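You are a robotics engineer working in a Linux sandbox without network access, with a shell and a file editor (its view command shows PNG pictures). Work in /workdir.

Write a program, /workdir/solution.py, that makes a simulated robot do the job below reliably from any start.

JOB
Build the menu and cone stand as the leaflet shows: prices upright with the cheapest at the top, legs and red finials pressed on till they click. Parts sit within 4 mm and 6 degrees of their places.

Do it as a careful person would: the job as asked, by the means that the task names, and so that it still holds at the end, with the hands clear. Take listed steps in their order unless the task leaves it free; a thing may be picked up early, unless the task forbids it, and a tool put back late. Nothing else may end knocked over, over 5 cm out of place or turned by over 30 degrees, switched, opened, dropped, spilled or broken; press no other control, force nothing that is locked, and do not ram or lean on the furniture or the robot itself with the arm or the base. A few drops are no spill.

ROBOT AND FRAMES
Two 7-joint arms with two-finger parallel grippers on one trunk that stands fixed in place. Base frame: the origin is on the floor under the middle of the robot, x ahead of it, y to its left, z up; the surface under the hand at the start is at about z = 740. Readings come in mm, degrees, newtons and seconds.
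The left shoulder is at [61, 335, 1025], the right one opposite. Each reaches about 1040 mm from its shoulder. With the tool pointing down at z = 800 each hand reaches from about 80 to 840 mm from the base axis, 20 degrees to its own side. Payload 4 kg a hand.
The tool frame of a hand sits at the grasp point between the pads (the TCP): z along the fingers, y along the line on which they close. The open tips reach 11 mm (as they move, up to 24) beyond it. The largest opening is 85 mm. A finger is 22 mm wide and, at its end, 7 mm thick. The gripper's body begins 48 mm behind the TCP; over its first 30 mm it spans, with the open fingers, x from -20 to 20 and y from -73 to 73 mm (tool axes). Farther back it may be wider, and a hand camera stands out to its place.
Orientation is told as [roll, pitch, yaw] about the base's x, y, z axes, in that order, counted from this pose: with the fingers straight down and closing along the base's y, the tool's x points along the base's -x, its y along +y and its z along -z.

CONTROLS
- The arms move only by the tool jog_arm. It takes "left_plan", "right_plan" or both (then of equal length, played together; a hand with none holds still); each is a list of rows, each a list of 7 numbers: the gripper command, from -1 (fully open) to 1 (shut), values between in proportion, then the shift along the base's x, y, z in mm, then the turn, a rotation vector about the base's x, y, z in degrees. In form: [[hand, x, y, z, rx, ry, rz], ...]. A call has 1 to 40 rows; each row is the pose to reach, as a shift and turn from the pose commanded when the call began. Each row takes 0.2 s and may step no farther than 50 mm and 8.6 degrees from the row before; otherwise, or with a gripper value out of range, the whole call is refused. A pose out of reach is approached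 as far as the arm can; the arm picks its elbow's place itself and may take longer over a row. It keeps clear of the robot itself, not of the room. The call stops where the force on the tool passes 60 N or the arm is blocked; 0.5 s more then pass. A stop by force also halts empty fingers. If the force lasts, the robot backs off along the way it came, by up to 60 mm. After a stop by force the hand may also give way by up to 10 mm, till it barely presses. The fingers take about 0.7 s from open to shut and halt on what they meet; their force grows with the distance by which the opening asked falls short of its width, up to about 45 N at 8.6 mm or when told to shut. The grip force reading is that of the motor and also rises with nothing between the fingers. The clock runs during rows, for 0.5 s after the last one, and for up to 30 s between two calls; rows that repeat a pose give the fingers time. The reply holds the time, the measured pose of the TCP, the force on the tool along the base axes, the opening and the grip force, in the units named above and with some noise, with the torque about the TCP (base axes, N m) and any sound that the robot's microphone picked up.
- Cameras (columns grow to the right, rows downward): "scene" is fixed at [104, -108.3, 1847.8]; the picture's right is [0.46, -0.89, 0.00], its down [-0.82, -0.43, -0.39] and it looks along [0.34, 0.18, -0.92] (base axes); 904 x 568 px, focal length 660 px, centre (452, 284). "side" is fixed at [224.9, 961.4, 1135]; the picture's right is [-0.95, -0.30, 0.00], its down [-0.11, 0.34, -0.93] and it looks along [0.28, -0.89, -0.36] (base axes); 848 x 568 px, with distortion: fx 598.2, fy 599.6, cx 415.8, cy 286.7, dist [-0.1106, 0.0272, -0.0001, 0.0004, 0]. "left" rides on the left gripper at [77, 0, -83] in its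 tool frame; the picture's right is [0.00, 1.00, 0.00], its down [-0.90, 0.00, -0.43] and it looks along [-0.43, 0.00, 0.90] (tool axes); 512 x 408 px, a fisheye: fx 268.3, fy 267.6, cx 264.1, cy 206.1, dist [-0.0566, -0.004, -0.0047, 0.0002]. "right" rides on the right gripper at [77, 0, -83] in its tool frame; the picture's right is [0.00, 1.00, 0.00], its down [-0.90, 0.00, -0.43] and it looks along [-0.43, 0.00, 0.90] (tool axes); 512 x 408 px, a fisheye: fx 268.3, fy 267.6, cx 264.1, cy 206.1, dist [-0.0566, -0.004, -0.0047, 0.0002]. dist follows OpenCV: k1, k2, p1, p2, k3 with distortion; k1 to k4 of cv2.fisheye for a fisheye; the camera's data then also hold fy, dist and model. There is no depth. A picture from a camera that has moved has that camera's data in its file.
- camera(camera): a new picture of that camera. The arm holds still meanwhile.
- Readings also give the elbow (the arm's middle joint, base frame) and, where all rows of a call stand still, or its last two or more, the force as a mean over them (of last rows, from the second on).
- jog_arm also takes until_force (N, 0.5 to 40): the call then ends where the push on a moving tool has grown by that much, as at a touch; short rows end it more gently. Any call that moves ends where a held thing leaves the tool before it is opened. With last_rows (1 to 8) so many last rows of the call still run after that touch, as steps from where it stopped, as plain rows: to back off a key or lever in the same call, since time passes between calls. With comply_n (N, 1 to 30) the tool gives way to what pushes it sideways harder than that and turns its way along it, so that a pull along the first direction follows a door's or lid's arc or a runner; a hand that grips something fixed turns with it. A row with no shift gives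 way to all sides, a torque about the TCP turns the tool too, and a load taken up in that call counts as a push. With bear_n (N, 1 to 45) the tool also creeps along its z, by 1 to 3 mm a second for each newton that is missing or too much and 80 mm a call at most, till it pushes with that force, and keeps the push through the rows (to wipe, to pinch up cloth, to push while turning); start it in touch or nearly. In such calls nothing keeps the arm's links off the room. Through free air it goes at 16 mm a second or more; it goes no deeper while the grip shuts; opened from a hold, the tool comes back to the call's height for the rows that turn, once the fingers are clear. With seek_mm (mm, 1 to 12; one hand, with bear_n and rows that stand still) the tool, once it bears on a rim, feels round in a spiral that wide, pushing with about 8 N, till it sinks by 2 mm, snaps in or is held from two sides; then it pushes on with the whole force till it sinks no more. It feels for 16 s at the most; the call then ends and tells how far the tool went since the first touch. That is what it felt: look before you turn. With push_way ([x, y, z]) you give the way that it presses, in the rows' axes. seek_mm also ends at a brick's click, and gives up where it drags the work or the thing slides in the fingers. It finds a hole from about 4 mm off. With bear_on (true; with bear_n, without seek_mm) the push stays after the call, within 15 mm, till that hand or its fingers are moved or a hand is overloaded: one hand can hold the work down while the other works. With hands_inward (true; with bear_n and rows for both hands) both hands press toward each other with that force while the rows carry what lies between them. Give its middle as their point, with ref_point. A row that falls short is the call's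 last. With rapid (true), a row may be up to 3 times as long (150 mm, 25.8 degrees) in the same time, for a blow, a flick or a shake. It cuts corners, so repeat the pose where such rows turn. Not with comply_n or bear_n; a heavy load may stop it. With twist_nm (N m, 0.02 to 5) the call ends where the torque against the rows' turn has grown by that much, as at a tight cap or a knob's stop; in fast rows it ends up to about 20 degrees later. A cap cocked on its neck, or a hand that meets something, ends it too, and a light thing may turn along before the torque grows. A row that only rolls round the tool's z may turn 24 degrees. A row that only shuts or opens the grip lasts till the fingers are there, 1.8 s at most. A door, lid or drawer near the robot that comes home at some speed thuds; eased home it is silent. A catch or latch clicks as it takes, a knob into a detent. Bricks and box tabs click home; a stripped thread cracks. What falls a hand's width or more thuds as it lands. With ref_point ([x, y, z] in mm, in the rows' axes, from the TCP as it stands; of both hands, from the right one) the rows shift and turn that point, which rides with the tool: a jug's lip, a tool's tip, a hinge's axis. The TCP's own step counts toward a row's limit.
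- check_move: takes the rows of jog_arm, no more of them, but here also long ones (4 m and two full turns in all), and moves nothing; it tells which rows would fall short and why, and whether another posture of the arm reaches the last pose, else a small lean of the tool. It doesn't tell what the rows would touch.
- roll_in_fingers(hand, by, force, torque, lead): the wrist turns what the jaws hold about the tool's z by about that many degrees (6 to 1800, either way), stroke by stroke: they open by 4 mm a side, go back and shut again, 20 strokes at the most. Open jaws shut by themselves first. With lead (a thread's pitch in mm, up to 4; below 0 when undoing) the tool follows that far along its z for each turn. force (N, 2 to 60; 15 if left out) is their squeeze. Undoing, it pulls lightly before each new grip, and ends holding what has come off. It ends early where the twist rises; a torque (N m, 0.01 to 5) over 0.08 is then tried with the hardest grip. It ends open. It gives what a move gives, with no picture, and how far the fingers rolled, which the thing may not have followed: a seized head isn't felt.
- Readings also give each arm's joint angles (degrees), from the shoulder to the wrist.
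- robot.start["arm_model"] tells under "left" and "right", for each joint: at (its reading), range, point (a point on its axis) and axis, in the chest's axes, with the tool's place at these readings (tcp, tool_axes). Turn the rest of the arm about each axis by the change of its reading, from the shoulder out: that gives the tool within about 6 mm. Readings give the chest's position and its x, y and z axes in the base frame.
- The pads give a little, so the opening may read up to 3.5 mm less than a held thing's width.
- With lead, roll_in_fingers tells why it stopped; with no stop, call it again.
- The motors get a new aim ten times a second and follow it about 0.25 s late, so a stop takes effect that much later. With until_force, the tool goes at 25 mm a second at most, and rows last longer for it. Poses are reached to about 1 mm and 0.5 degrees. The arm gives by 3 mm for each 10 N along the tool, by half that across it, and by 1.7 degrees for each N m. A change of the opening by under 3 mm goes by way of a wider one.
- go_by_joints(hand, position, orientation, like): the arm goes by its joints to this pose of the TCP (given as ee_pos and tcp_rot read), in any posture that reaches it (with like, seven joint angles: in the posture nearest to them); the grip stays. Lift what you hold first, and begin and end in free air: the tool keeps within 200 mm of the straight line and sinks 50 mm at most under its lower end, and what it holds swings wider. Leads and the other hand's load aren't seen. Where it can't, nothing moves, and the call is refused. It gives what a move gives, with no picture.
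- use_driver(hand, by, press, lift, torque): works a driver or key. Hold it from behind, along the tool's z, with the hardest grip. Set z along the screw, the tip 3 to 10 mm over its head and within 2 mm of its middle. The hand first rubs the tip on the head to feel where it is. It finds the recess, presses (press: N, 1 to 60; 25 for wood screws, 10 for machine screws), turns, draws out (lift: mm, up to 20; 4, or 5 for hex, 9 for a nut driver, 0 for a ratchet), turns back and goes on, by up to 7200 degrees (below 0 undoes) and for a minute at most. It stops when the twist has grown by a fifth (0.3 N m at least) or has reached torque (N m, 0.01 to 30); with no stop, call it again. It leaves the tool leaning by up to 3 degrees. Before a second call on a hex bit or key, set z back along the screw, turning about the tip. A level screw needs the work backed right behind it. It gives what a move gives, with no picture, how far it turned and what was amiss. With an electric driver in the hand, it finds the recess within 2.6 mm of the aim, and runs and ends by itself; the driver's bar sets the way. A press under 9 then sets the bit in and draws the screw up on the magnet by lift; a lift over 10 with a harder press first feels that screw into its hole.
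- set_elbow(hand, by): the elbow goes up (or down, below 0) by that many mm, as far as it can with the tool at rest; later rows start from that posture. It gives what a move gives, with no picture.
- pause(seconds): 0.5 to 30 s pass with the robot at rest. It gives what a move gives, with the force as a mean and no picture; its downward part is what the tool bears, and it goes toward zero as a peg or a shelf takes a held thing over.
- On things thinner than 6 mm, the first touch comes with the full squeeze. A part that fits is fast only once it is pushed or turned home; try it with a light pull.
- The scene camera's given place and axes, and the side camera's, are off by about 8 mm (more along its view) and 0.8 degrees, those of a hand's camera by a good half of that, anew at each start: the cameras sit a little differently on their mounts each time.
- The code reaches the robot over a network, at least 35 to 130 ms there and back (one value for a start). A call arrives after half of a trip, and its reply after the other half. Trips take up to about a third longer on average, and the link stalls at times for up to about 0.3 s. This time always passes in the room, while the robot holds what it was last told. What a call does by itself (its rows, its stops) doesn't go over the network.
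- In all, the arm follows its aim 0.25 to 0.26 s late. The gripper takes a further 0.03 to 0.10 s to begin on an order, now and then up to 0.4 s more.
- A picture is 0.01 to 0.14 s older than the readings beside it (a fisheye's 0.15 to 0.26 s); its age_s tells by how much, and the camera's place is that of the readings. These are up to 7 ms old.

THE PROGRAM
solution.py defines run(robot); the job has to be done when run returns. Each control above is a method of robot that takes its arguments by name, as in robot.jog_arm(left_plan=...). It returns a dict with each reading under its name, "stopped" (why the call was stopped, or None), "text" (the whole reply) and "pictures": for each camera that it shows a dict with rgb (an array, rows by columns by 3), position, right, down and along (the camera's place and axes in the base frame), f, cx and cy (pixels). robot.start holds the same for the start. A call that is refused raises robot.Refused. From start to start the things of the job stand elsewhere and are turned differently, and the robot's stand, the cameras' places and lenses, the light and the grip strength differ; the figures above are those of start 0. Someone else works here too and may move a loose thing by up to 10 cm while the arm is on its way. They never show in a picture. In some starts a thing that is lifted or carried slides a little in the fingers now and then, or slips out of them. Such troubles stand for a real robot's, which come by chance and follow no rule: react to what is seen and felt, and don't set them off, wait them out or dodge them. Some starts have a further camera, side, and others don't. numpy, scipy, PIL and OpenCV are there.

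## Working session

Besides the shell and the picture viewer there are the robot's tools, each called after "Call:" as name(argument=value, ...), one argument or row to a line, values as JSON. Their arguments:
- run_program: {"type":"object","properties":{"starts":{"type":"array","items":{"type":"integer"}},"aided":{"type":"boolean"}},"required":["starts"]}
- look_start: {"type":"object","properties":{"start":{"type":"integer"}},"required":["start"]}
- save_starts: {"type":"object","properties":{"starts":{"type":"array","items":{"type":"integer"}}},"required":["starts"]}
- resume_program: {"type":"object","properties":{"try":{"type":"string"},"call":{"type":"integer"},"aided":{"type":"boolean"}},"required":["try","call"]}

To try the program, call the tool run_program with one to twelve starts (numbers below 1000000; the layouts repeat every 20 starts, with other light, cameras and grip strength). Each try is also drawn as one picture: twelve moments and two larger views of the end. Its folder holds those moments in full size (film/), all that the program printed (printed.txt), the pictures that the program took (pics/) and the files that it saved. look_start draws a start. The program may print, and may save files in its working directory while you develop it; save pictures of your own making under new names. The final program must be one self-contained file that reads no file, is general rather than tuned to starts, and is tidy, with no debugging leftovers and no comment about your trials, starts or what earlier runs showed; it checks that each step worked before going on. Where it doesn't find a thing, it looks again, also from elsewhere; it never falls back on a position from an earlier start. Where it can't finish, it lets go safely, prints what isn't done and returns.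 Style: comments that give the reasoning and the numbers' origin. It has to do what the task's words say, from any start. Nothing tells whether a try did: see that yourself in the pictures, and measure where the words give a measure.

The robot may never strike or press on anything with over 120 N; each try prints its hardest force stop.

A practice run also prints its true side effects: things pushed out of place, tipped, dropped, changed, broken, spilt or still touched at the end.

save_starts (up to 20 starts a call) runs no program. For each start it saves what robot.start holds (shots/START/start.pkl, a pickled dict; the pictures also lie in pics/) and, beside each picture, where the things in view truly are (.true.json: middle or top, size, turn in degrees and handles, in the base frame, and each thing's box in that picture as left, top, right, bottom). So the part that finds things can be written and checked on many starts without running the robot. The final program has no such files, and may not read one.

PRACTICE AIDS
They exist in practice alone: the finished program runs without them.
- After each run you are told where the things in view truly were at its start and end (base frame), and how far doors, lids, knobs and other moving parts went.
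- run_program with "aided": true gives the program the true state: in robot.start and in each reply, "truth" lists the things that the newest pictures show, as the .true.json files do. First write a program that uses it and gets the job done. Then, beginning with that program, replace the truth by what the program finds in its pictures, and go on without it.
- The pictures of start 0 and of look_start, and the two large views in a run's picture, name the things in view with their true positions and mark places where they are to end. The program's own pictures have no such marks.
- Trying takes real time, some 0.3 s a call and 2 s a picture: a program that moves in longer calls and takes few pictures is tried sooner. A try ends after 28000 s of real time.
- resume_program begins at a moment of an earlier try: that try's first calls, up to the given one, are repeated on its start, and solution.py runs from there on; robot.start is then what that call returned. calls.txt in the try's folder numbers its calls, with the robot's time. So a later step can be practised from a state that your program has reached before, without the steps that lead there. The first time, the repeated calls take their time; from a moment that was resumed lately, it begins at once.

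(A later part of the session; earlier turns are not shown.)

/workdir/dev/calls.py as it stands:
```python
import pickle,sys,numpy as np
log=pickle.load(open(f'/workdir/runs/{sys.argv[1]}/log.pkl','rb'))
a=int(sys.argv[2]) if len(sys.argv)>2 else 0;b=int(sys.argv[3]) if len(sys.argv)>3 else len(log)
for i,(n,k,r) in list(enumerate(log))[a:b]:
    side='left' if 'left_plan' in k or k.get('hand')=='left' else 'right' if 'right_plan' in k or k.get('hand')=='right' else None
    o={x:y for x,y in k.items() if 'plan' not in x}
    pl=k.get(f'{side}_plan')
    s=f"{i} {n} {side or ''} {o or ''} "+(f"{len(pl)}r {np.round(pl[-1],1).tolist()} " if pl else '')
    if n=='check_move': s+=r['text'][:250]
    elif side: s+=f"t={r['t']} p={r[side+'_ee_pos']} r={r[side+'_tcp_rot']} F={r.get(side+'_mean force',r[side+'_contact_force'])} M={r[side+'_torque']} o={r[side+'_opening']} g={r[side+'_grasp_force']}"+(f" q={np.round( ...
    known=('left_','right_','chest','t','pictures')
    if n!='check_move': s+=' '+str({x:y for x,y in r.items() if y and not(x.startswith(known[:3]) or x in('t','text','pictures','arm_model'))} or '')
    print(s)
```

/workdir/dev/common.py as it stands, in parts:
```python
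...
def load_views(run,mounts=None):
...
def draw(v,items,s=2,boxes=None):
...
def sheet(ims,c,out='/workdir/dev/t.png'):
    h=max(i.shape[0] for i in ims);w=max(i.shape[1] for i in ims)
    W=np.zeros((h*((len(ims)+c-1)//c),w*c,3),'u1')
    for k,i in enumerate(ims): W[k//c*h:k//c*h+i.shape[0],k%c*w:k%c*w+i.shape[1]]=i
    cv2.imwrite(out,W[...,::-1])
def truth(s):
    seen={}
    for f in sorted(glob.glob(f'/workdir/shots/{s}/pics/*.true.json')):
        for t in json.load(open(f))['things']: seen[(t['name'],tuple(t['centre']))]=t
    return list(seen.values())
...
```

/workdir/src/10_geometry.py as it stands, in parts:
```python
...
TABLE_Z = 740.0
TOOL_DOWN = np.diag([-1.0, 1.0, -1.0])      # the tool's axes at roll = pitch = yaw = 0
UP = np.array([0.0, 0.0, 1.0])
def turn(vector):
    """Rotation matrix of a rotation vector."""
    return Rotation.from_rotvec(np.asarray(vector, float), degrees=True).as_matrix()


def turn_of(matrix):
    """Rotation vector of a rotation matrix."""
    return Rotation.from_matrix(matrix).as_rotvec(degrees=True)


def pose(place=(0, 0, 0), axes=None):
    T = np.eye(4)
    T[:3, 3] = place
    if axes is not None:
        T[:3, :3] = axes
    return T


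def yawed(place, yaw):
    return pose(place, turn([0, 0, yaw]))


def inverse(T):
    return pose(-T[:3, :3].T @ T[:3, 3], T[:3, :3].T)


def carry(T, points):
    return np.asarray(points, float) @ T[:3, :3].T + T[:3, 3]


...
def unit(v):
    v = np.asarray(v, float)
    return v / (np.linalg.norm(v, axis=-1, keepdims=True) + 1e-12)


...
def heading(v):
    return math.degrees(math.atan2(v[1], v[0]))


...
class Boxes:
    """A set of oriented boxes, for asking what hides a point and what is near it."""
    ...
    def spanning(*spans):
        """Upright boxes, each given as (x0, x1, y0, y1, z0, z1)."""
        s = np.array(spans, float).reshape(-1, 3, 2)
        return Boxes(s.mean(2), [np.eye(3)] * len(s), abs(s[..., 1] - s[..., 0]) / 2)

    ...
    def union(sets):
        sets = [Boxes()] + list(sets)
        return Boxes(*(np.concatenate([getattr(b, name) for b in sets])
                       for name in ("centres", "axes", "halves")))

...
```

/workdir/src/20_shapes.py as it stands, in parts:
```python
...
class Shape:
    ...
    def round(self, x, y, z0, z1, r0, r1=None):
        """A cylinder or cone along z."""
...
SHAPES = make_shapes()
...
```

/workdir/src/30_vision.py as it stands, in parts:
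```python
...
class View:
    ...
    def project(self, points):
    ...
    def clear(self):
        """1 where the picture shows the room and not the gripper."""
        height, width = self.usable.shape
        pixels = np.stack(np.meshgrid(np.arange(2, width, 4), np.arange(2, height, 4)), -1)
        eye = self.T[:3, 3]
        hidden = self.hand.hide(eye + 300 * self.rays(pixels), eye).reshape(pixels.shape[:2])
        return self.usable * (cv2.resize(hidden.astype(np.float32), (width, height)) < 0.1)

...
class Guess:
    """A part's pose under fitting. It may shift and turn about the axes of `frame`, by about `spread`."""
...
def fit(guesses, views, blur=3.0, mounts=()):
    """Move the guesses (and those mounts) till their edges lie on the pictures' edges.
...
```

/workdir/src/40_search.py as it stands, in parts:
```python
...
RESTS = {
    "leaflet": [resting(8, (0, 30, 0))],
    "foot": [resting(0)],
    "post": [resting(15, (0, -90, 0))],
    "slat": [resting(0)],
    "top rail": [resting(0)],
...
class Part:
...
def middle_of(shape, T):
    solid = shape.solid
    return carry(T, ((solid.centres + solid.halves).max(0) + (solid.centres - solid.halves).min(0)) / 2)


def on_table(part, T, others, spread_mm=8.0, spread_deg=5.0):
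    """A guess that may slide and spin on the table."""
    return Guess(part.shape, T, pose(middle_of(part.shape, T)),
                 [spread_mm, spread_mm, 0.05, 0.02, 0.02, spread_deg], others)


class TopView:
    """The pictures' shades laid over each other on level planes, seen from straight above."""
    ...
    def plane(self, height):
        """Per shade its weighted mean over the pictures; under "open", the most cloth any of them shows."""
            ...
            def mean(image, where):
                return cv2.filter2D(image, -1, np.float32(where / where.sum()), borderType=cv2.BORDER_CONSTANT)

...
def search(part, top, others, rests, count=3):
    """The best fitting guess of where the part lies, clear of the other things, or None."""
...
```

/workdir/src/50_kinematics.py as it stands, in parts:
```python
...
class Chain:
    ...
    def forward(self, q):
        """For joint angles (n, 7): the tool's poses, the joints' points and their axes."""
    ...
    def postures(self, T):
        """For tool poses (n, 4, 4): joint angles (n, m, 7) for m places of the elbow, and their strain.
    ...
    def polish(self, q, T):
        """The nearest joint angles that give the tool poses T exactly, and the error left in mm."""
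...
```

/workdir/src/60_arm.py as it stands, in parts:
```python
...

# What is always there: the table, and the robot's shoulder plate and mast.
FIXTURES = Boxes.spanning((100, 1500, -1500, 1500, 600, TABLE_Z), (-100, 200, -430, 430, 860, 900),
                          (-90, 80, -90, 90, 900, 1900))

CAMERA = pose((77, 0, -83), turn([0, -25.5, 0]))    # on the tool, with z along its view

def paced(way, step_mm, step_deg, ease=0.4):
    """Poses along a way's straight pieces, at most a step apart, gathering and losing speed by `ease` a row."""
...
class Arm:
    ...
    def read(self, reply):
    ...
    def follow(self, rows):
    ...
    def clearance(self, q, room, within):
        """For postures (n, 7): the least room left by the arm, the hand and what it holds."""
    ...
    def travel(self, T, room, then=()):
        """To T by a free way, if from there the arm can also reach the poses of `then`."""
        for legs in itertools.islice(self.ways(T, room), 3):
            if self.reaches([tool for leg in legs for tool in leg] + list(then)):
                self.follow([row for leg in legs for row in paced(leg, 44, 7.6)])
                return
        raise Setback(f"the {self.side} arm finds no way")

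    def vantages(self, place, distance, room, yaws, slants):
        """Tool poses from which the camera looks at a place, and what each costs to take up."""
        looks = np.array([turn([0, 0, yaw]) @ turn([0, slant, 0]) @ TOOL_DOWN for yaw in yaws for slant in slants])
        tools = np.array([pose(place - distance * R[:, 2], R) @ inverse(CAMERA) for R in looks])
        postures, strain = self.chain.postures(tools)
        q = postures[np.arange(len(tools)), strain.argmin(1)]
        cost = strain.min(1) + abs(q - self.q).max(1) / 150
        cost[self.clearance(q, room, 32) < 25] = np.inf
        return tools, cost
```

Call:
run_program(
  starts=[2,7,8,19,1,13],
)

```text
start 2: the program crashed; ended at 53 s after 42 calls; force stops 0; side effects: none; picture: runs/006_start2/film.png
truly, at the start (base frame, mm): menu stand foot middle [645.0, -74.0, 763.0], turned 87.0 degrees; grooved post middle [620.0, -403.0, 755.0], turned 92.0 degrees; grooved post middle [559.0, -391.0, 755.0], turned 85.0 degrees; white price slat middle [513.0, 257.0, 751.0], turned -90.0 degrees; yellow price slat middle [672.0, 292.0, 751.0], turned -87.0 degrees; orange price slat middle [439.0, 317.0, 751.0], turned 99.0 degrees; purple price slat middle [553.0, 298.0, 751.0], turned -95.0 degrees; brown price slat middle [483.0, 260.0, 751.0], turned -91.0 degrees; pink price slat middle [621.0, 267.0, 751.0], turned -88.0 degrees; top rail middle [559.0, 115.0, 768.0], turned -4.0 degrees; steel drip trough middle [473.0, -392.0, 748.0], turned -89.0 degrees; cone rail middle [786.0, -435.0, 747.0], turned 154.0 degrees; card cone middle [448.0, 25.0, 755.0], turned -90.0 degrees; card cone middle [449.0, -67.0, 755.0], turned -90.0 degrees; card cone middle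 [449.0, -159.0, 755.0], turned -90.0 degrees; red finial middle [409.0, -331.0, 752.0], turned 60.0 degrees
truly, at the end (base frame, mm): menu stand foot middle [645.0, -74.0, 763.0], turned 87.0 degrees; grooved post middle [620.0, -403.0, 755.0], turned 92.0 degrees; grooved post middle [559.0, -391.0, 755.0], turned 85.0 degrees; white price slat middle [513.0, 257.0, 751.0], turned -90.0 degrees; yellow price slat middle [672.0, 292.0, 751.0], turned -87.0 degrees; orange price slat middle [439.0, 317.0, 751.0], turned 99.0 degrees; purple price slat middle [553.0, 298.0, 751.0], turned -95.0 degrees; brown price slat middle [483.0, 260.0, 751.0], turned -91.0 degrees; pink price slat middle [621.0, 267.0, 751.0], turned -88.0 degrees; top rail middle [559.0, 115.0, 768.0], turned -4.0 degrees; steel drip trough middle [473.0, -392.0, 748.0], turned -89.0 degrees; cone rail middle [786.0, -435.0, 747.0], turned 154.0 degrees; card cone middle [448.0, 25.0, 755.0], turned -90.0 degrees; card cone middle [449.0, -67.0, 755.0], turned -90.0 degrees; card cone middle [449.0, -159.0, 755.0], turned -90.0 degrees; red finial middle [409.0, -331.0, 752.0], turned 60.0 degrees
fail 640 380 [0.65867465] the left arm finds no way
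fail 380 330 [0.88783585] the left arm finds no way
fail 500 330 [0.84453772] the left arm finds no way
Traceback (most recent call last):
  File "solution.py", line 1117, in run
    park(a,s)
    ~~~~^^^^^
  File "solution.py", line 1105, in park
    a.travel(pose((330,520*s,1080),turn([0,0,180+35*s])@TOOL_DOWN),room(a))
    ~~~~~~~~^^^^^^^^^^^^^^^^^^^^^^^^^^^^^^^^^^^^^^^^^^^^^^^^^^^^^^^^^^^^^^^
  File "solution.py", line 1068, in travel
    raise Setback(f"the {self.side} arm finds no way")
<run_path>.Setback: the left arm finds no way

start 7: the program ran to its end; ended at 65 s after 57 calls; force stops 0; side effects: none; picture: runs/006_start7/film.png
truly, at the start (base frame, mm): menu stand foot middle [544.0, -154.0, 763.0], turned 5.0 degrees; grooved post middle [494.0, -427.0, 755.0], turned 91.0 degrees; grooved post middle [435.0, -425.0, 755.0], turned 94.0 degrees; white price slat middle [329.0, 244.0, 751.0], turned -82.0 degrees; yellow price slat middle [494.0, 307.0, 751.0], turned -72.0 degrees; orange price slat middle [277.0, 261.0, 751.0], turned -84.0 degrees; purple price slat middle [377.0, 292.0, 751.0], turned -87.0 degrees; brown price slat middle [226.0, 245.0, 751.0], turned 97.0 degrees; pink price slat middle [600.0, 254.0, 751.0], turned 87.0 degrees; top rail middle [507.0, 62.0, 768.0], turned 31.0 degrees; steel drip trough middle [344.0, -322.0, 748.0], turned -100.0 degrees; cone rail middle [654.0, -405.0, 747.0], turned -149.0 degrees; card cone middle [298.0, 25.0, 755.0], turned -90.0 degrees; card cone middle [299.0, -67.0, 755.0], turned -90.0 degrees; card cone middle [299.0, -159.0, 755.0], turned -90.0 degrees; red finial middle [270.0, -370.0, 752.0], turned 127.0 degrees
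truly, at the end (base frame, mm): menu stand foot middle [544.0, -154.0, 763.0], turned 5.0 degrees; grooved post middle [494.0, -427.0, 755.0], turned 91.0 degrees; grooved post middle [435.0, -425.0, 755.0], turned 94.0 degrees; white price slat middle [329.0, 244.0, 751.0], turned -82.0 degrees; yellow price slat middle [494.0, 307.0, 751.0], turned -72.0 degrees; orange price slat middle [277.0, 261.0, 751.0], turned -84.0 degrees; purple price slat middle [377.0, 292.0, 751.0], turned -87.0 degrees; brown price slat middle [226.0, 245.0, 751.0], turned 97.0 degrees; pink price slat middle [600.0, 254.0, 751.0], turned 87.0 degrees; top rail middle [507.0, 62.0, 768.0], turned 31.0 degrees; steel drip trough middle [344.0, -322.0, 748.0], turned -100.0 degrees; cone rail middle [654.0, -405.0, 747.0], turned -149.0 degrees; card cone middle [298.0, 25.0, 755.0], turned -90.0 degrees; card cone middle [299.0, -67.0, 755.0], turned -90.0 degrees; card cone middle [299.0, -159.0, 755.0], turned -90.0 degrees; red finial middle [270.0, -370.0, 752.0], turned 127.0 degrees

start 8: the program ran to its end; ended at 66 s after 57 calls; force stops 0; side effects: none; picture: runs/006_start8/film.png
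truly, at the start (base frame, mm): menu stand foot middle [717.0, -23.0, 763.0], turned -14.0 degrees; grooved post middle [641.0, -318.0, 755.0], turned 89.0 degrees; grooved post middle [572.0, -279.0, 755.0], turned 93.0 degrees; white price slat middle [536.0, 388.0, 751.0], turned -82.0 degrees; yellow price slat middle [785.0, 292.0, 751.0], turned 88.0 degrees; orange price slat middle [419.0, 353.0, 751.0], turned -106.0 degrees; purple price slat middle [579.0, 360.0, 751.0], turned -89.0 degrees; brown price slat middle [481.0, 367.0, 751.0], turned -94.0 degrees; pink price slat middle [648.0, 354.0, 751.0], turned -86.0 degrees; top rail middle [608.0, 200.0, 768.0], turned -1.0 degrees; steel drip trough middle [465.0, -217.0, 748.0], turned 101.0 degrees; cone rail middle [795.0, -284.0, 747.0], turned -122.0 degrees; card cone middle [448.0, 125.0, 755.0], turned -90.0 degrees; card cone middle [448.0, 33.0, 755.0], turned -90.0 degrees; card cone middle [449.0, -59.0, 755.0], turned -90.0 degrees; red finial middle [391.0, -282.0, 752.0], turned -44.0 degrees
truly, at the end (base frame, mm): menu stand foot middle [717.0, -23.0, 763.0], turned -14.0 degrees; grooved post middle [641.0, -318.0, 755.0], turned 89.0 degrees; grooved post middle [572.0, -279.0, 755.0], turned 93.0 degrees; white price slat middle [536.0, 388.0, 751.0], turned -82.0 degrees; yellow price slat middle [785.0, 292.0, 751.0], turned 88.0 degrees; orange price slat middle [419.0, 353.0, 751.0], turned -106.0 degrees; purple price slat middle [579.0, 360.0, 751.0], turned -89.0 degrees; brown price slat middle [481.0, 367.0, 751.0], turned -94.0 degrees; pink price slat middle [648.0, 354.0, 751.0], turned -86.0 degrees; top rail middle [608.0, 200.0, 768.0], turned -1.0 degrees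; steel drip trough middle [465.0, -217.0, 748.0], turned 101.0 degrees; cone rail middle [795.0, -284.0, 747.0], turned -122.0 degrees; card cone middle [448.0, 125.0, 755.0], turned -90.0 degrees; card cone middle [448.0, 33.0, 755.0], turned -90.0 degrees; card cone middle [449.0, -59.0, 755.0], turned -90.0 degrees; red finial middle [391.0, -282.0, 752.0], turned -44.0 degrees

start 19: the program ran to its end; ended at 64 s after 57 calls; force stops 0; side effects: none; picture: runs/006_start19/film.png
truly, at the start (base frame, mm): menu stand foot middle [685.0, -174.0, 763.0], turned -167.0 degrees; grooved post middle [642.0, -455.0, 755.0], turned 93.0 degrees; grooved post middle [530.0, -419.0, 755.0], turned 80.0 degrees; white price slat middle [462.0, 226.0, 751.0], turned -81.0 degrees; yellow price slat middle [673.0, 222.0, 751.0], turned -103.0 degrees; orange price slat middle [341.0, 236.0, 751.0], turned 81.0 degrees; purple price slat middle [525.0, 212.0, 751.0], turned -89.0 degrees; brown price slat middle [402.0, 191.0, 751.0], turned 82.0 degrees; pink price slat middle [579.0, 252.0, 751.0], turned -88.0 degrees; top rail middle [567.0, 69.0, 768.0], turned 3.0 degrees; steel drip trough middle [441.0, -381.0, 748.0], turned -89.0 degrees; cone rail middle [809.0, -425.0, 747.0], turned 29.0 degrees; card cone middle [398.0, -25.0, 755.0], turned -90.0 degrees; card cone middle [398.0, -117.0, 755.0], turned -90.0 degrees; card cone middle [398.0, -209.0, 755.0], turned -90.0 degrees; red finial middle [452.0, -520.0, 752.0], turned 47.0 degrees
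truly, at the end (base frame, mm): menu stand foot middle [685.0, -174.0, 763.0], turned -167.0 degrees; grooved post middle [642.0, -455.0, 755.0], turned 93.0 degrees; grooved post middle [530.0, -419.0, 755.0], turned 80.0 degrees; white price slat middle [462.0, 226.0, 751.0], turned -81.0 degrees; yellow price slat middle [673.0, 222.0, 751.0], turned -103.0 degrees; orange price slat middle [341.0, 236.0, 751.0], turned 81.0 degrees; purple price slat middle [525.0, 212.0, 751.0], turned -89.0 degrees; brown price slat middle [402.0, 191.0, 751.0], turned 82.0 degrees; pink price slat middle [579.0, 252.0, 751.0], turned -88.0 degrees; top rail middle [567.0, 69.0, 768.0], turned 3.0 degrees; steel drip trough middle [441.0, -381.0, 748.0], turned -89.0 degrees; cone rail middle [809.0, -425.0, 747.0], turned 29.0 degrees; card cone middle [398.0, -25.0, 755.0], turned -90.0 degrees; card cone middle [398.0, -117.0, 755.0], turned -90.0 degrees; card cone middle [398.0, -209.0, 755.0], turned -90.0 degrees; red finial middle [452.0, -520.0, 752.0], turned 47.0 degrees

start 1: the program ran to its end; ended at 67 s after 57 calls; force stops 0; side effects: none; picture: runs/006_start1/film.png
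truly, at the start (base frame, mm): menu stand foot middle [641.0, -187.0, 763.0], turned -91.0 degrees; grooved post middle [625.0, -480.0, 755.0], turned 90.0 degrees; grooved post middle [547.0, -527.0, 755.0], turned 90.0 degrees; white price slat middle [512.0, 193.0, 751.0], turned -97.0 degrees; yellow price slat middle [697.0, 205.0, 751.0], turned -85.0 degrees; orange price slat middle [436.0, 209.0, 751.0], turned -94.0 degrees; purple price slat middle [577.0, 272.0, 751.0], turned -86.0 degrees; brown price slat middle [370.0, 211.0, 751.0], turned 83.0 degrees; pink price slat middle [640.0, 188.0, 751.0], turned -88.0 degrees; top rail middle [513.0, 10.0, 768.0], turned -5.0 degrees; steel drip trough middle [487.0, -475.0, 748.0], turned -90.0 degrees; cone rail middle [787.0, -498.0, 747.0], turned 155.0 degrees; card cone middle [449.0, -75.0, 755.0], turned -90.0 degrees; card cone middle [449.0, -167.0, 755.0], turned -90.0 degrees; card cone middle [449.0, -259.0, 755.0], turned -90.0 degrees; red finial middle [426.0, -520.0, 752.0], turned -129.0 degrees
truly, at the end (base frame, mm): menu stand foot middle [641.0, -187.0, 763.0], turned -91.0 degrees; grooved post middle [625.0, -480.0, 755.0], turned 90.0 degrees; grooved post middle [547.0, -527.0, 755.0], turned 90.0 degrees; white price slat middle [512.0, 193.0, 751.0], turned -97.0 degrees; yellow price slat middle [697.0, 205.0, 751.0], turned -85.0 degrees; orange price slat middle [436.0, 209.0, 751.0], turned -94.0 degrees; purple price slat middle [577.0, 272.0, 751.0], turned -86.0 degrees; brown price slat middle [370.0, 211.0, 751.0], turned 83.0 degrees; pink price slat middle [640.0, 188.0, 751.0], turned -88.0 degrees; top rail middle [513.0, 10.0, 768.0], turned -5.0 degrees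; steel drip trough middle [487.0, -475.0, 748.0], turned -90.0 degrees; cone rail middle [787.0, -498.0, 747.0], turned 155.0 degrees; card cone middle [449.0, -75.0, 755.0], turned -90.0 degrees; card cone middle [449.0, -167.0, 755.0], turned -90.0 degrees; card cone middle [449.0, -259.0, 755.0], turned -90.0 degrees; red finial middle [426.0, -520.0, 752.0], turned -129.0 degrees

start 13: the program ran to its end; ended at 64 s after 57 calls; force stops 0; side effects: none; picture: runs/006_start13/film.png
truly, at the start (base frame, mm): menu stand foot middle [634.0, -170.0, 763.0], turned -92.0 degrees; grooved post middle [638.0, -475.0, 755.0], turned 96.0 degrees; grooved post middle [551.0, -499.0, 755.0], turned 89.0 degrees; white price slat middle [525.0, 156.0, 751.0], turned -92.0 degrees; yellow price slat middle [726.0, 222.0, 751.0], turned -97.0 degrees; orange price slat middle [480.0, 294.0, 751.0], turned -85.0 degrees; purple price slat middle [575.0, 298.0, 751.0], turned 93.0 degrees; brown price slat middle [413.0, 257.0, 751.0], turned -93.0 degrees; pink price slat middle [640.0, 181.0, 751.0], turned 71.0 degrees; top rail middle [559.0, 18.0, 768.0], turned 0.0 degrees; steel drip trough middle [487.0, -475.0, 748.0], turned -90.0 degrees; cone rail middle [864.0, -399.0, 747.0], turned -138.0 degrees; card cone middle [448.0, -75.0, 755.0], turned -90.0 degrees; card cone middle [448.0, -167.0, 755.0], turned -90.0 degrees; card cone middle [448.0, -259.0, 755.0], turned -90.0 degrees; red finial middle [396.0, -450.0, 752.0], turned -83.0 degrees
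truly, at the end (base frame, mm): menu stand foot middle [634.0, -170.0, 763.0], turned -92.0 degrees; grooved post middle [638.0, -475.0, 755.0], turned 96.0 degrees; grooved post middle [551.0, -499.0, 755.0], turned 89.0 degrees; white price slat middle [525.0, 156.0, 751.0], turned -92.0 degrees; yellow price slat middle [726.0, 222.0, 751.0], turned -97.0 degrees; orange price slat middle [480.0, 294.0, 751.0], turned -85.0 degrees; purple price slat middle [575.0, 298.0, 751.0], turned 93.0 degrees; brown price slat middle [413.0, 257.0, 751.0], turned -93.0 degrees; pink price slat middle [640.0, 181.0, 751.0], turned 71.0 degrees; top rail middle [559.0, 18.0, 768.0], turned 0.0 degrees; steel drip trough middle [487.0, -475.0, 748.0], turned -90.0 degrees; cone rail middle [864.0, -399.0, 747.0], turned -138.0 degrees; card cone middle [448.0, -75.0, 755.0], turned -90.0 degrees; card cone middle [448.0, -167.0, 755.0], turned -90.0 degrees; card cone middle [448.0, -259.0, 755.0], turned -90.0 degrees; red finial middle [396.0, -450.0, 752.0], turned -83.0 degrees
```

```bash
ls -la --time-style=full-iso /workdir/runs/006*/log.pkl
```

```text
-rw-r--r-- 1 agent agent 8704321 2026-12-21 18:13:20.951657546 +0000 /workdir/runs/006_start1/log.pkl
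-rw-r--r-- 1 agent agent 8831914 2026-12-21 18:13:21.015657548 +0000 /workdir/runs/006_start13/log.pkl
-rw-r--r-- 1 agent agent 8693713 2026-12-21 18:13:17.923657442 +0000 /workdir/runs/006_start19/log.pkl
-rw-r--r-- 1 agent agent 7087486 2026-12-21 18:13:32.087657930 +0000 /workdir/runs/006_start2/log.pkl
-rw-r--r-- 1 agent agent 8715676 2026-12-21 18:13:16.959657408 +0000 /workdir/runs/006_start7/log.pkl
-rw-r--r-- 1 agent agent 8738269 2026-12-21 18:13:44.903658372 +0000 /workdir/runs/006_start8/log.pkl
```

```bash
cd /workdir; python3 dev/calls.py 006_start2 34 45 q | cut -c1-330
cat > dev/t_search.py <<'E'
exec(open('/workdir/dev/common.py').read())
run=sys.argv[1]
views,mounts=load_views(run);views=[v for v in views if v.fisheye]
t0=time.time();top=TopView(views);pl=top.plane(20);print(time.time()-t0)
cols={'cloth':(0,60,0),'white':(255,255,255),'yellow':(255,255,0),'orange':(255,128,0),'purple':(128,0,255),'brown':(110,60,20),'pink':(255,150,200),'blue':(0,0,255),'beech':(220,180,120),'red':(255,0,0)}
im=sum(pl[n][...,None]*np.array(c) for n,c in cols.items()).clip(0,255).astype('u1')
im=cv2.resize(im.transpose(1,0,2)[::-1,::-1].copy(),None,fx=2,fy=2,interpolation=cv2.INTER_NEAREST)
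v=views[2];a=np.concatenate([v.rgb[::-1,::-1],(v.rgb*v.clear[...,None]).astype('u1')[::-1,::-1]],0)
sheet([im,a],2)
E
python3 dev/t_search.py 006_start8
```

```text
34 camera  {'camera': 'left'}  
35 check_move left  4r [-1.0, -179.6, 119.9, 4.7, -15.6, -1.4, 49.6] every row is in reach
36 jog_arm left  10r [-1.0, -179.6, 119.9, 4.7, -15.6, -1.4, 49.6] t=47.5 p=[362.1, 110.7, 1073.6] r=[-0.2, 25.7, 119.9] F=[0.4, -0.4, 0.5] M=[-0.03, 0.03, 0.01] o=84.9 g=0.1 q=[-48.0, -11.0, -58.0, 112.0, -33.0, 61.0, 62.0] {"left joints allow a turn about the tool's z of": [120.0, -280.0]}
37 pause  {'seconds': 0.5}  
38 camera  {'camera': 'left'}  
39 check_move left  4r [-1.0, 227.3, -10.8, -12.6, -5.4, -8.9, 59.9] every row is in reach
40 jog_arm left  11r [-1.0, 227.3, -10.8, -12.6, -5.4, -8.9, 59.9] t=51.8 p=[591.4, 101.7, 1059.2] r=[0.0, 35.3, 179.9] F=[1.3, 0.0, 0.5] M=[-0.07, 0.01, -0.06] o=84.9 g=0.0 q=[-102.0, -38.0, -99.0, 92.0, -42.0, 48.0, 9.0] {"left joints allow a turn about the tool's z of": [220.0, -200.0]}
41 pause  {'seconds': 0.5}  
42 camera  {'camera': 'left'}  
4.245969533920288
```

View /workdir/dev/t.png

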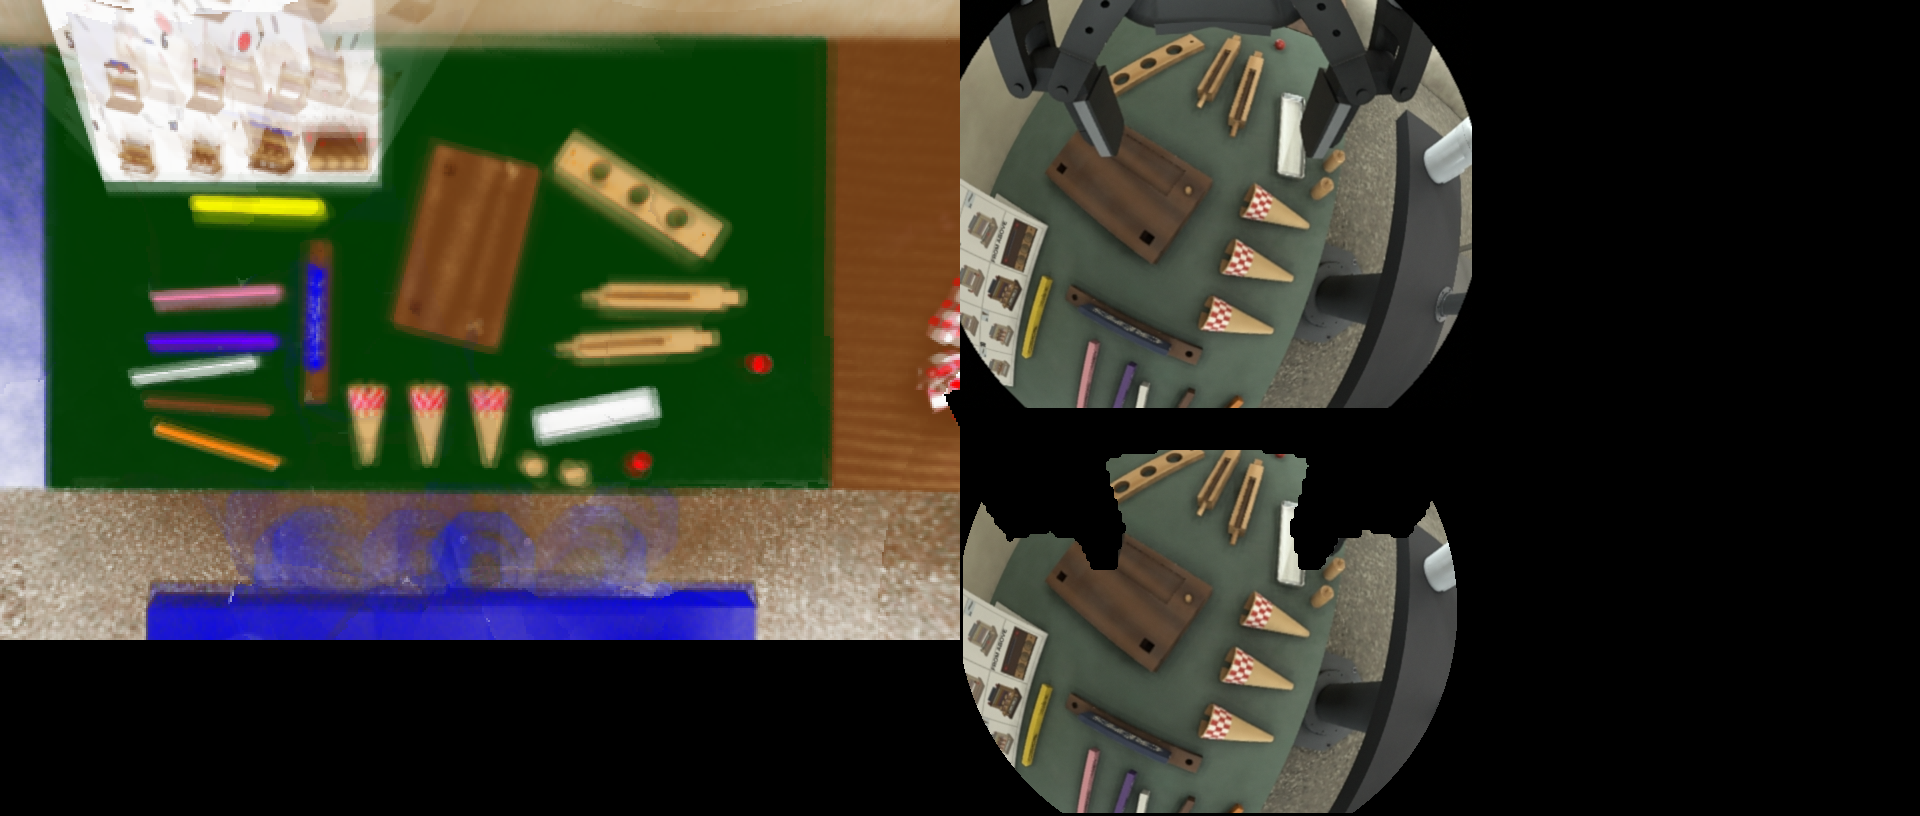

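```bash
cd /workdir; cat > dev/t1.py <<'E'
exec(open('/workdir/dev/common.py').read())
class Fake:
    def __init__(s,st): s.start=st
log=pickle.load(open('runs/006_start2/log.pkl','rb'))
arms=[Arm(Fake(log[0][2]),s) for s in('left','right')]
for a in arms:a.read(log[41][2])
a=arms[0];print(a.q,log[41][2]['left_elbow'],log[36][2]['left_elbow'],a.chain.forward(a.q[None])[1][0][3])
slab=Boxes.spanning((250,1300,-900,900,700,1010))
room=Boxes.union([FIXTURES,slab,arms[1].boxes])
print(a.clearance(a.q[None],room,32))
T=pose((330,520,1080),turn([0,0,215])@TOOL_DOWN)
P,s=a.chain.postures(T[None]);o=np.argsort(s[0]+abs(P[0]-a.q).sum(1)/400)[:5];print(P[0,o],s[0,o])
print(a.chain.polish(P[0,o],np.tile(T,(5,1,1)))[1])
for g in P[0,o[:3]]: print(a.clearance(np.linspace(a.q,g,20),room,32), a.clearance(np.linspace(a.q,g,20),FIXTURES,32).min())
for r in ('006_start2','006_start7','006_start8','006_start19','006_start1','006_start13'):
    log=pickle.load(open(f'runs/{r}/log.pkl','rb'))
    for side in('left','right'):
        out=[]
        for n,k,x in log:
            if n=='pause' :
                a=Arm(Fake(log[0][2]),side);a.read(x);J=a.chain.forward(a.q[None])[1][0];line=unit(J[5]-J[1]);aside=unit(np.cross(UP,line));e=J[3]-J[1]
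                v=round(math.degrees(math.atan2(e@aside,e@np.cross(line,aside))))
                if not out or out[-1]!=v: out.append(v)
        print(r,side,out)
# plate
views,m=load_views('006_start8');ims=[]
for z in(880,897,915):
  row=[]
  for v in [views[i] for i in(1,4,7,10)]:
    g=np.stack(np.meshgrid(np.arange(500,-500,-2.),np.arange(320,-60,-2.),[z]),-1)[:,:,0][...,[1,0,2]]
    px=v.project(g).astype('f4');im=cv2.remap(v.rgb,px,None,1)
    for x in(100,200):im[(320-x)//2,::4]=255
    ims.append(im)
sheet(ims,4)
E
python3 dev/t1.py
```

```text
[-101.9  -37.4  -98.8   92.4  -42.4   47.6    8.7] [102.2, 74.4, 1354.8] [-8.3, 269.3, 1436.2] [ 101.16   72.38 1355.22]
[-36.84]
[[ -35.12    2.87   -0.     97.32    0.01   79.82    0.09]
 [-103.2    10.18  -79.47   97.32   10.14   80.95  -12.75]
 [  32.96   10.18   79.47   97.32  -10.13   80.95   12.94]
 [-105.51   19.65  -93.34   97.32   19.73   84.24  -25.13]
 [  35.26   19.65   93.34   97.32  -19.72   84.23   25.32]] [0.01 0.58 0.19 0.88 0.45]
[0. 0. 0. 0. 0.]
[-36.84 -53.93 -53.67 -40.65 -26.47 -11.31   4.66  21.25  32.    32.    32.    32.    32.    32.    32.    32.    32.    32.    32.    32.  ] -53.932044998642766
[-36.84 -39.47 -38.38 -28.1  -14.2    1.12  17.22  32.    32.    32.    32.    32.    32.    32.    32.    32.    32.    32.    32.    32.  ] -39.46716589576829
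[-36.84 -64.1  -48.15 -28.5   -5.94  18.64  32.    32.    32.    32.    32.    32.    32.    32.    32.    32.    32.    32.    32.    32.  ] -64.09917836335
006_start2 left [2, 48, -17, -48]
006_start2 right [-22, 3, -2, -4, 0, 1, 0]
006_start7 left [0, 29, -6, 0, 1, 0, -3]
006_start7 right [-33, 6, -2, -3, 0, 1, -1]
006_start8 left [2, 44, -13, 8, 9, 1, 6]
006_start8 right [-4, 0, 3, 1, 0, 7, 1]
006_start19 left [0, 23, -4, -3, -1, 0, -1]
006_start19 right [-26, 4, 2, 0, 10, 1]
006_start1 left [0, 25, -4, -3, -1, 0, -2]
006_start1 right [-38, 9, -4, -5, 0, -1, -2]
006_start13 left [-1, 18, -3, 2, 3, 0, -1]
006_start13 right [-31, 5, -1, -2, 0, 2, 1]
```

View /workdir/dev/t.png

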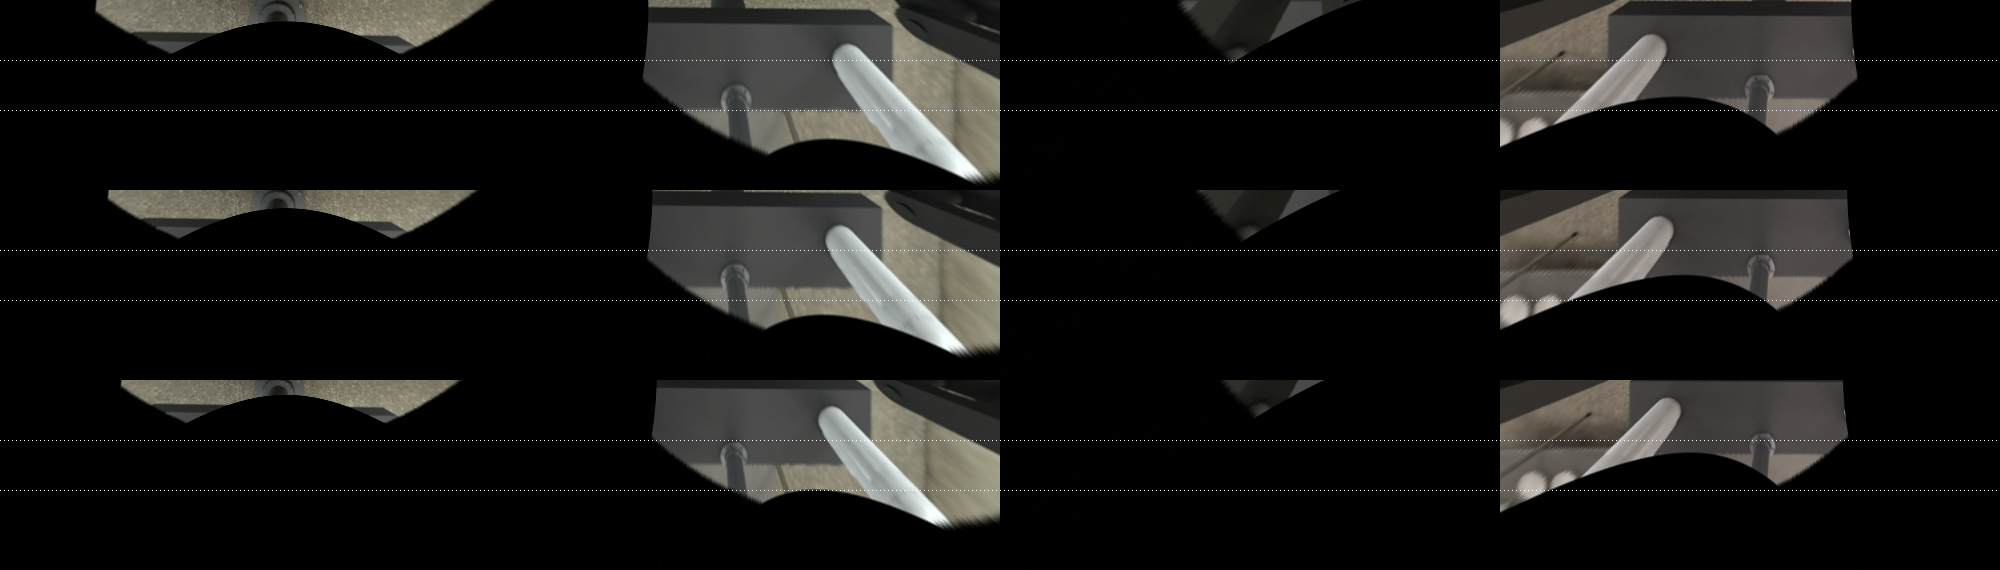

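```bash
cd /workdir; python3 - <<'E'
p='src/60_arm.py';s=open(p).read()
a=s.index('# What is always there');b=s.index('CAMERA =')
s=s[:a]+'''# What is always there: the table, level with the robot's plate, and on that its mast and shoulders.
FIXTURES = Boxes.spanning((-100, 1500, -1500, 1500, 600, TABLE_Z), (-40, 30, -35, 35, TABLE_Z, 1900),
                          (10, 110, 280, 390, TABLE_Z, 1070), (10, 110, -390, -280, TABLE_Z, 1070))

'''+s[b:]
s=s.replace('''                self.follow([row for leg in legs for row in paced(leg, 44, 7.6)])
                return
''','''                self.follow([row for leg in legs for row in paced(leg, 44, 7.6)])
                return self.mind_elbow()
''')
s=s.replace('''    def vantages(''','''    def easiest(self, T):
        postures, strain = self.chain.postures(T[None])
        return postures[0, strain.argmin()]

    def mind_elbow(self):
        """Long turns of the wrist swing the elbow out, and left there it winds the shoulder up."""
        elbows = self.chain.forward(np.array([self.q, self.easiest(self.T)]))[1][:, 3]
        if np.linalg.norm(elbows[1] - elbows[0]) > 90 and elbows[1, 2] > elbows[0, 2] + 5:
            try:
                self.read(self.robot.set_elbow(hand=self.side, by=float(elbows[1, 2] - elbows[0, 2])))
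            except self.robot.Refused:
                pass

    def vantages(''')
open(p,'w').write(s)
E
cat > dev/t_search.py <<'E'
exec(open('/workdir/dev/common.py').read())
run=sys.argv[1];st=int(run.split('start')[1])
views,mounts=load_views(run);views=[v for v in views if v.fisheye and v.call>0]
for m in mounts.values(): m.spread[:3]=6
t0=time.time();top=TopView(views)
parts=[Part(k) for k in('foot','leaflet','top rail','cone rail','post','post','trough','cone','cone','cone')]+[Part('slat',c) for c in('pink','brown','purple','orange','yellow','white')]+[Part(k) for k in('leg','leg','finial','finial')]
ms=[mounts['left'],mounts['right']]
for p in parts:
    t=time.time()
    others=Boxes.union(q.boxes for q in parts)
    g=search(p,top,others,RESTS[p.kind][:1])
    if g is None: print(p.name,'none');continue
    p.T=g.T
    if p.kind=='foot':
        g2=on_table(p,p.T,others);fit([g2],views,5,ms);p.T=g2.T;print([m.error for m in ms],g2.support)
    print(p.name,middle_of(p.shape,p.T).round(0),round(g.mark,2),round(g.support,2),g.count,round(time.time()-t,1))
t=time.time()
gs=[on_table(p,p.T,Boxes.union(q.boxes for q in parts if q is not p),4,3) for p in parts if p.T is not None]
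fit(gs,views,2.5,ms);print([m.error for m in ms],time.time()-t,time.time()-t0)
tr=truth(st%20)
for p,g in zip([p for p in parts if p.T is not None],gs):
    c=middle_of(p.shape,g.T);x=min(tr,key=lambda x:np.linalg.norm(c-x['centre']))
    print(p.name,'|',x['name'],(c-x['centre']).round(1),round(g.support,2),g.count,round(heading(g.T[:3,0]),1),x['yaw'])
sheet([draw(views[i],gs) for i in(2,9)],2)
E
python3 dev/t_search.py 006_start8
```

```text
[array([  5.12,   2.53, -11.18,   0.12,  -0.08,  -0.46]), array([ 1.33,  0.71,  0.88, -0.39,  0.59, -0.69])] 0.6457435488700867
foot [716. -22. 763.] 0.19 0.33 743 9.7
leaflet [698. 291. 837.] 0.04 0.23 392 5.8
top rail [608. 201. 768.] 0.33 0.64 406 3.4
cone rail [ 795. -283.  748.] 0.45 0.91 679 4.4
post [ 571. -279.  755.] 0.57 0.86 442 8.1
post [ 641. -317.  755.] 0.55 0.88 509 7.2
trough [ 464. -217.  748.] 0.52 0.9 200 2.5
cone [448.  34. 756.] 0.5 0.87 231 7.3
cone [448. 126. 756.] 0.48 0.85 229 6.4
cone [448. -58. 756.] 0.47 0.85 231 6.3
pink slat [648. 355. 751.] 0.58 0.9 250 2.6
brown slat [481. 368. 751.] 0.52 0.72 311 2.6
purple slat [579. 361. 751.] 0.47 0.71 254 2.6
orange slat [419. 355. 751.] 0.51 0.92 108 2.6
yellow slat none
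white slat [536. 389. 751.] 0.5 0.79 254 2.6
leg [ 390. -122.  771.] 0.39 0.67 123 1.3
leg [ 377. -183.  771.] 0.38 0.64 139 0.5
finial [ 540. -461.  753.] 0.57 0.87 57 0.2
finial [ 391. -281.  752.] 0.56 0.86 57 0.2
[array([  4.63,   2.47, -12.  ,   0.11,  -0.04,  -0.44]), array([ 1.39,  0.66,  0.32, -0.42,  0.61, -0.66])] 10.91185212135315 89.2199981212616
foot | menu stand foot [-0.7  0.7  0.3] 0.65 2647 -13.6 -14.0
leaflet | pink price slat [ 50.5 -58.9  86. ] 0.21 688 178.4 -86.0
top rail | top rail [ 0.1  1.1 -0. ] 0.6 1188 -1.4 -1.0
cone rail | cone rail [0.1 0.5 0.6] 0.89 1843 57.9 -122.0
post | grooved post [-0.7  0.6 -0. ] 0.85 1228 170.9 93.0
post | grooved post [-0.1  0.7 -0. ] 0.83 1354 170.9 89.0
trough | steel drip trough [-1.1  0.6  0.2] 0.91 495 100.8 101.0
cone | card cone [0.4 1.1 0.8] 0.86 467 0.0 -90.0
cone | card cone [0.4 1.2 0.8] 0.83 492 -0.2 -90.0
cone | card cone [-0.5  1.1  0.8] 0.84 562 -0.0 -90.0
pink slat | pink price slat [-0.   0.8 -0. ] 0.89 544 93.7 -86.0
brown slat | brown price slat [-0.6  1.  -0. ] 0.71 392 86.0 -94.0
purple slat | purple price slat [-0.4  1.3 -0. ] 0.74 539 91.2 -89.0
orange slat | orange price slat [0.2 1.6 0. ] 0.9 182 73.7 -106.0
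white slat | white price slat [-0.6  0.9 -0. ] 0.83 414 98.0 -82.0
leg | card cone [-59.1 -63.1  15.9] 0.64 257 -0.0 -90.0
leg | steel drip trough [-87.9  33.5  22.9] 0.65 283 -0.0 101.0
finial | grooved post [-101.  -143.3   -2.5] 0.88 95 -0.0 89.0
finial | red finial [-0.5  0.6  0.5] 0.88 106 0.0 -44.0
```

```bash
cd /workdir; cat > dev/t1.py <<'E'
exec(open('/workdir/dev/common.py').read())
for run in('006_start8','006_start7'):
  views,mounts=load_views(run);views=[v for v in views if v.fisheye and v.call>0]
  for side in('left','right'):
    A=np.array([np.r_[(inverse(v.tool)@v.reported)[:3,3],turn_of((inverse(v.tool)@v.reported)[:3,:3])] for v in views if v.cam==side]);print(A.mean(0).round(3),A.std(0).round(3))
    print(np.array([v.reported[:3,3]-carry(v.tool,[77,0,-82.5]) for v in views if v.cam==side]).T)
views,mounts=load_views('006_start8');views=[v for v in views if v.fisheye and v.call>0]
mounts['left'].error[:]=[4.63,2.47,-12.,0.11,-0.04,-0.44];mounts['right'].error[:]=[1.39,0.66,0.32,-0.42,0.61,-0.66]
T=yawed((808,295,740),0)@RESTS['leaflet'][0]
g=Guess(SHAPES['leaflet'],T,pose(T[:3,3]),[15,15,8,.1,3,3]);fit([g],views,8);print(g.T,turn_of(g.T[:3,:3]),g.support)
sheet([draw(views[i],[g],s=1,boxes=None) for i in(2,6,8,9,10,11)],3)
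E
python3 dev/t1.py
```

```text
[ 76.32  -0.29 -82.17 -20.01 -19.98  88.49] [0.59 0.44 0.38 0.03 0.04 0.03]
[[ 0.02 -0.41 -0.78 -0.59 -0.34 -0.13]
 [ 1.31  1.09  0.92  0.58  0.51  0.44]
 [-0.25 -0.45 -0.78 -0.47 -0.85 -0.68]]
[ 76.55  -0.1  -82.44 -19.98 -20.    88.5 ] [0.42 0.4  0.23 0.06 0.02 0.03]
[[-0.21 -0.73 -0.67 -0.61 -0.65 -0.19]
 [ 0.48  0.01  0.22  0.52  0.56  0.56]
 [-0.46 -0.25 -0.35 -0.23 -0.45  0.03]]
[ 76.41   0.11 -82.52 -20.   -19.98  88.39] [0.46 0.5  0.25 0.06 0.04 0.02]
[[-0.67 -1.05 -0.77 -1.28 -0.73 -0.48]
 [ 0.28  0.31 -0.12 -0.07 -0.43  0.01]
 [-0.36 -0.27 -0.23 -0.21 -0.33 -0.18]]
[ 76.52   0.05 -82.74 -19.99 -19.96  88.38] [0.34 0.28 0.18 0.04 0.04 0.03]
[[-0.12 -0.7  -0.88 -0.76 -0.32 -0.07]
 [-0.65 -0.62 -0.14 -0.42  0.02  0.01]
 [-0.07 -0.03  0.02 -0.19 -0.01  0.33]]
[[  0.87  -0.     0.5  825.46]
 [  0.     1.    -0.   319.6 ]
 [ -0.5    0.     0.87 744.58]
 [  0.     0.     0.     1.  ]] [ 0.08 29.78  0.24] 0.9137405157089233
```

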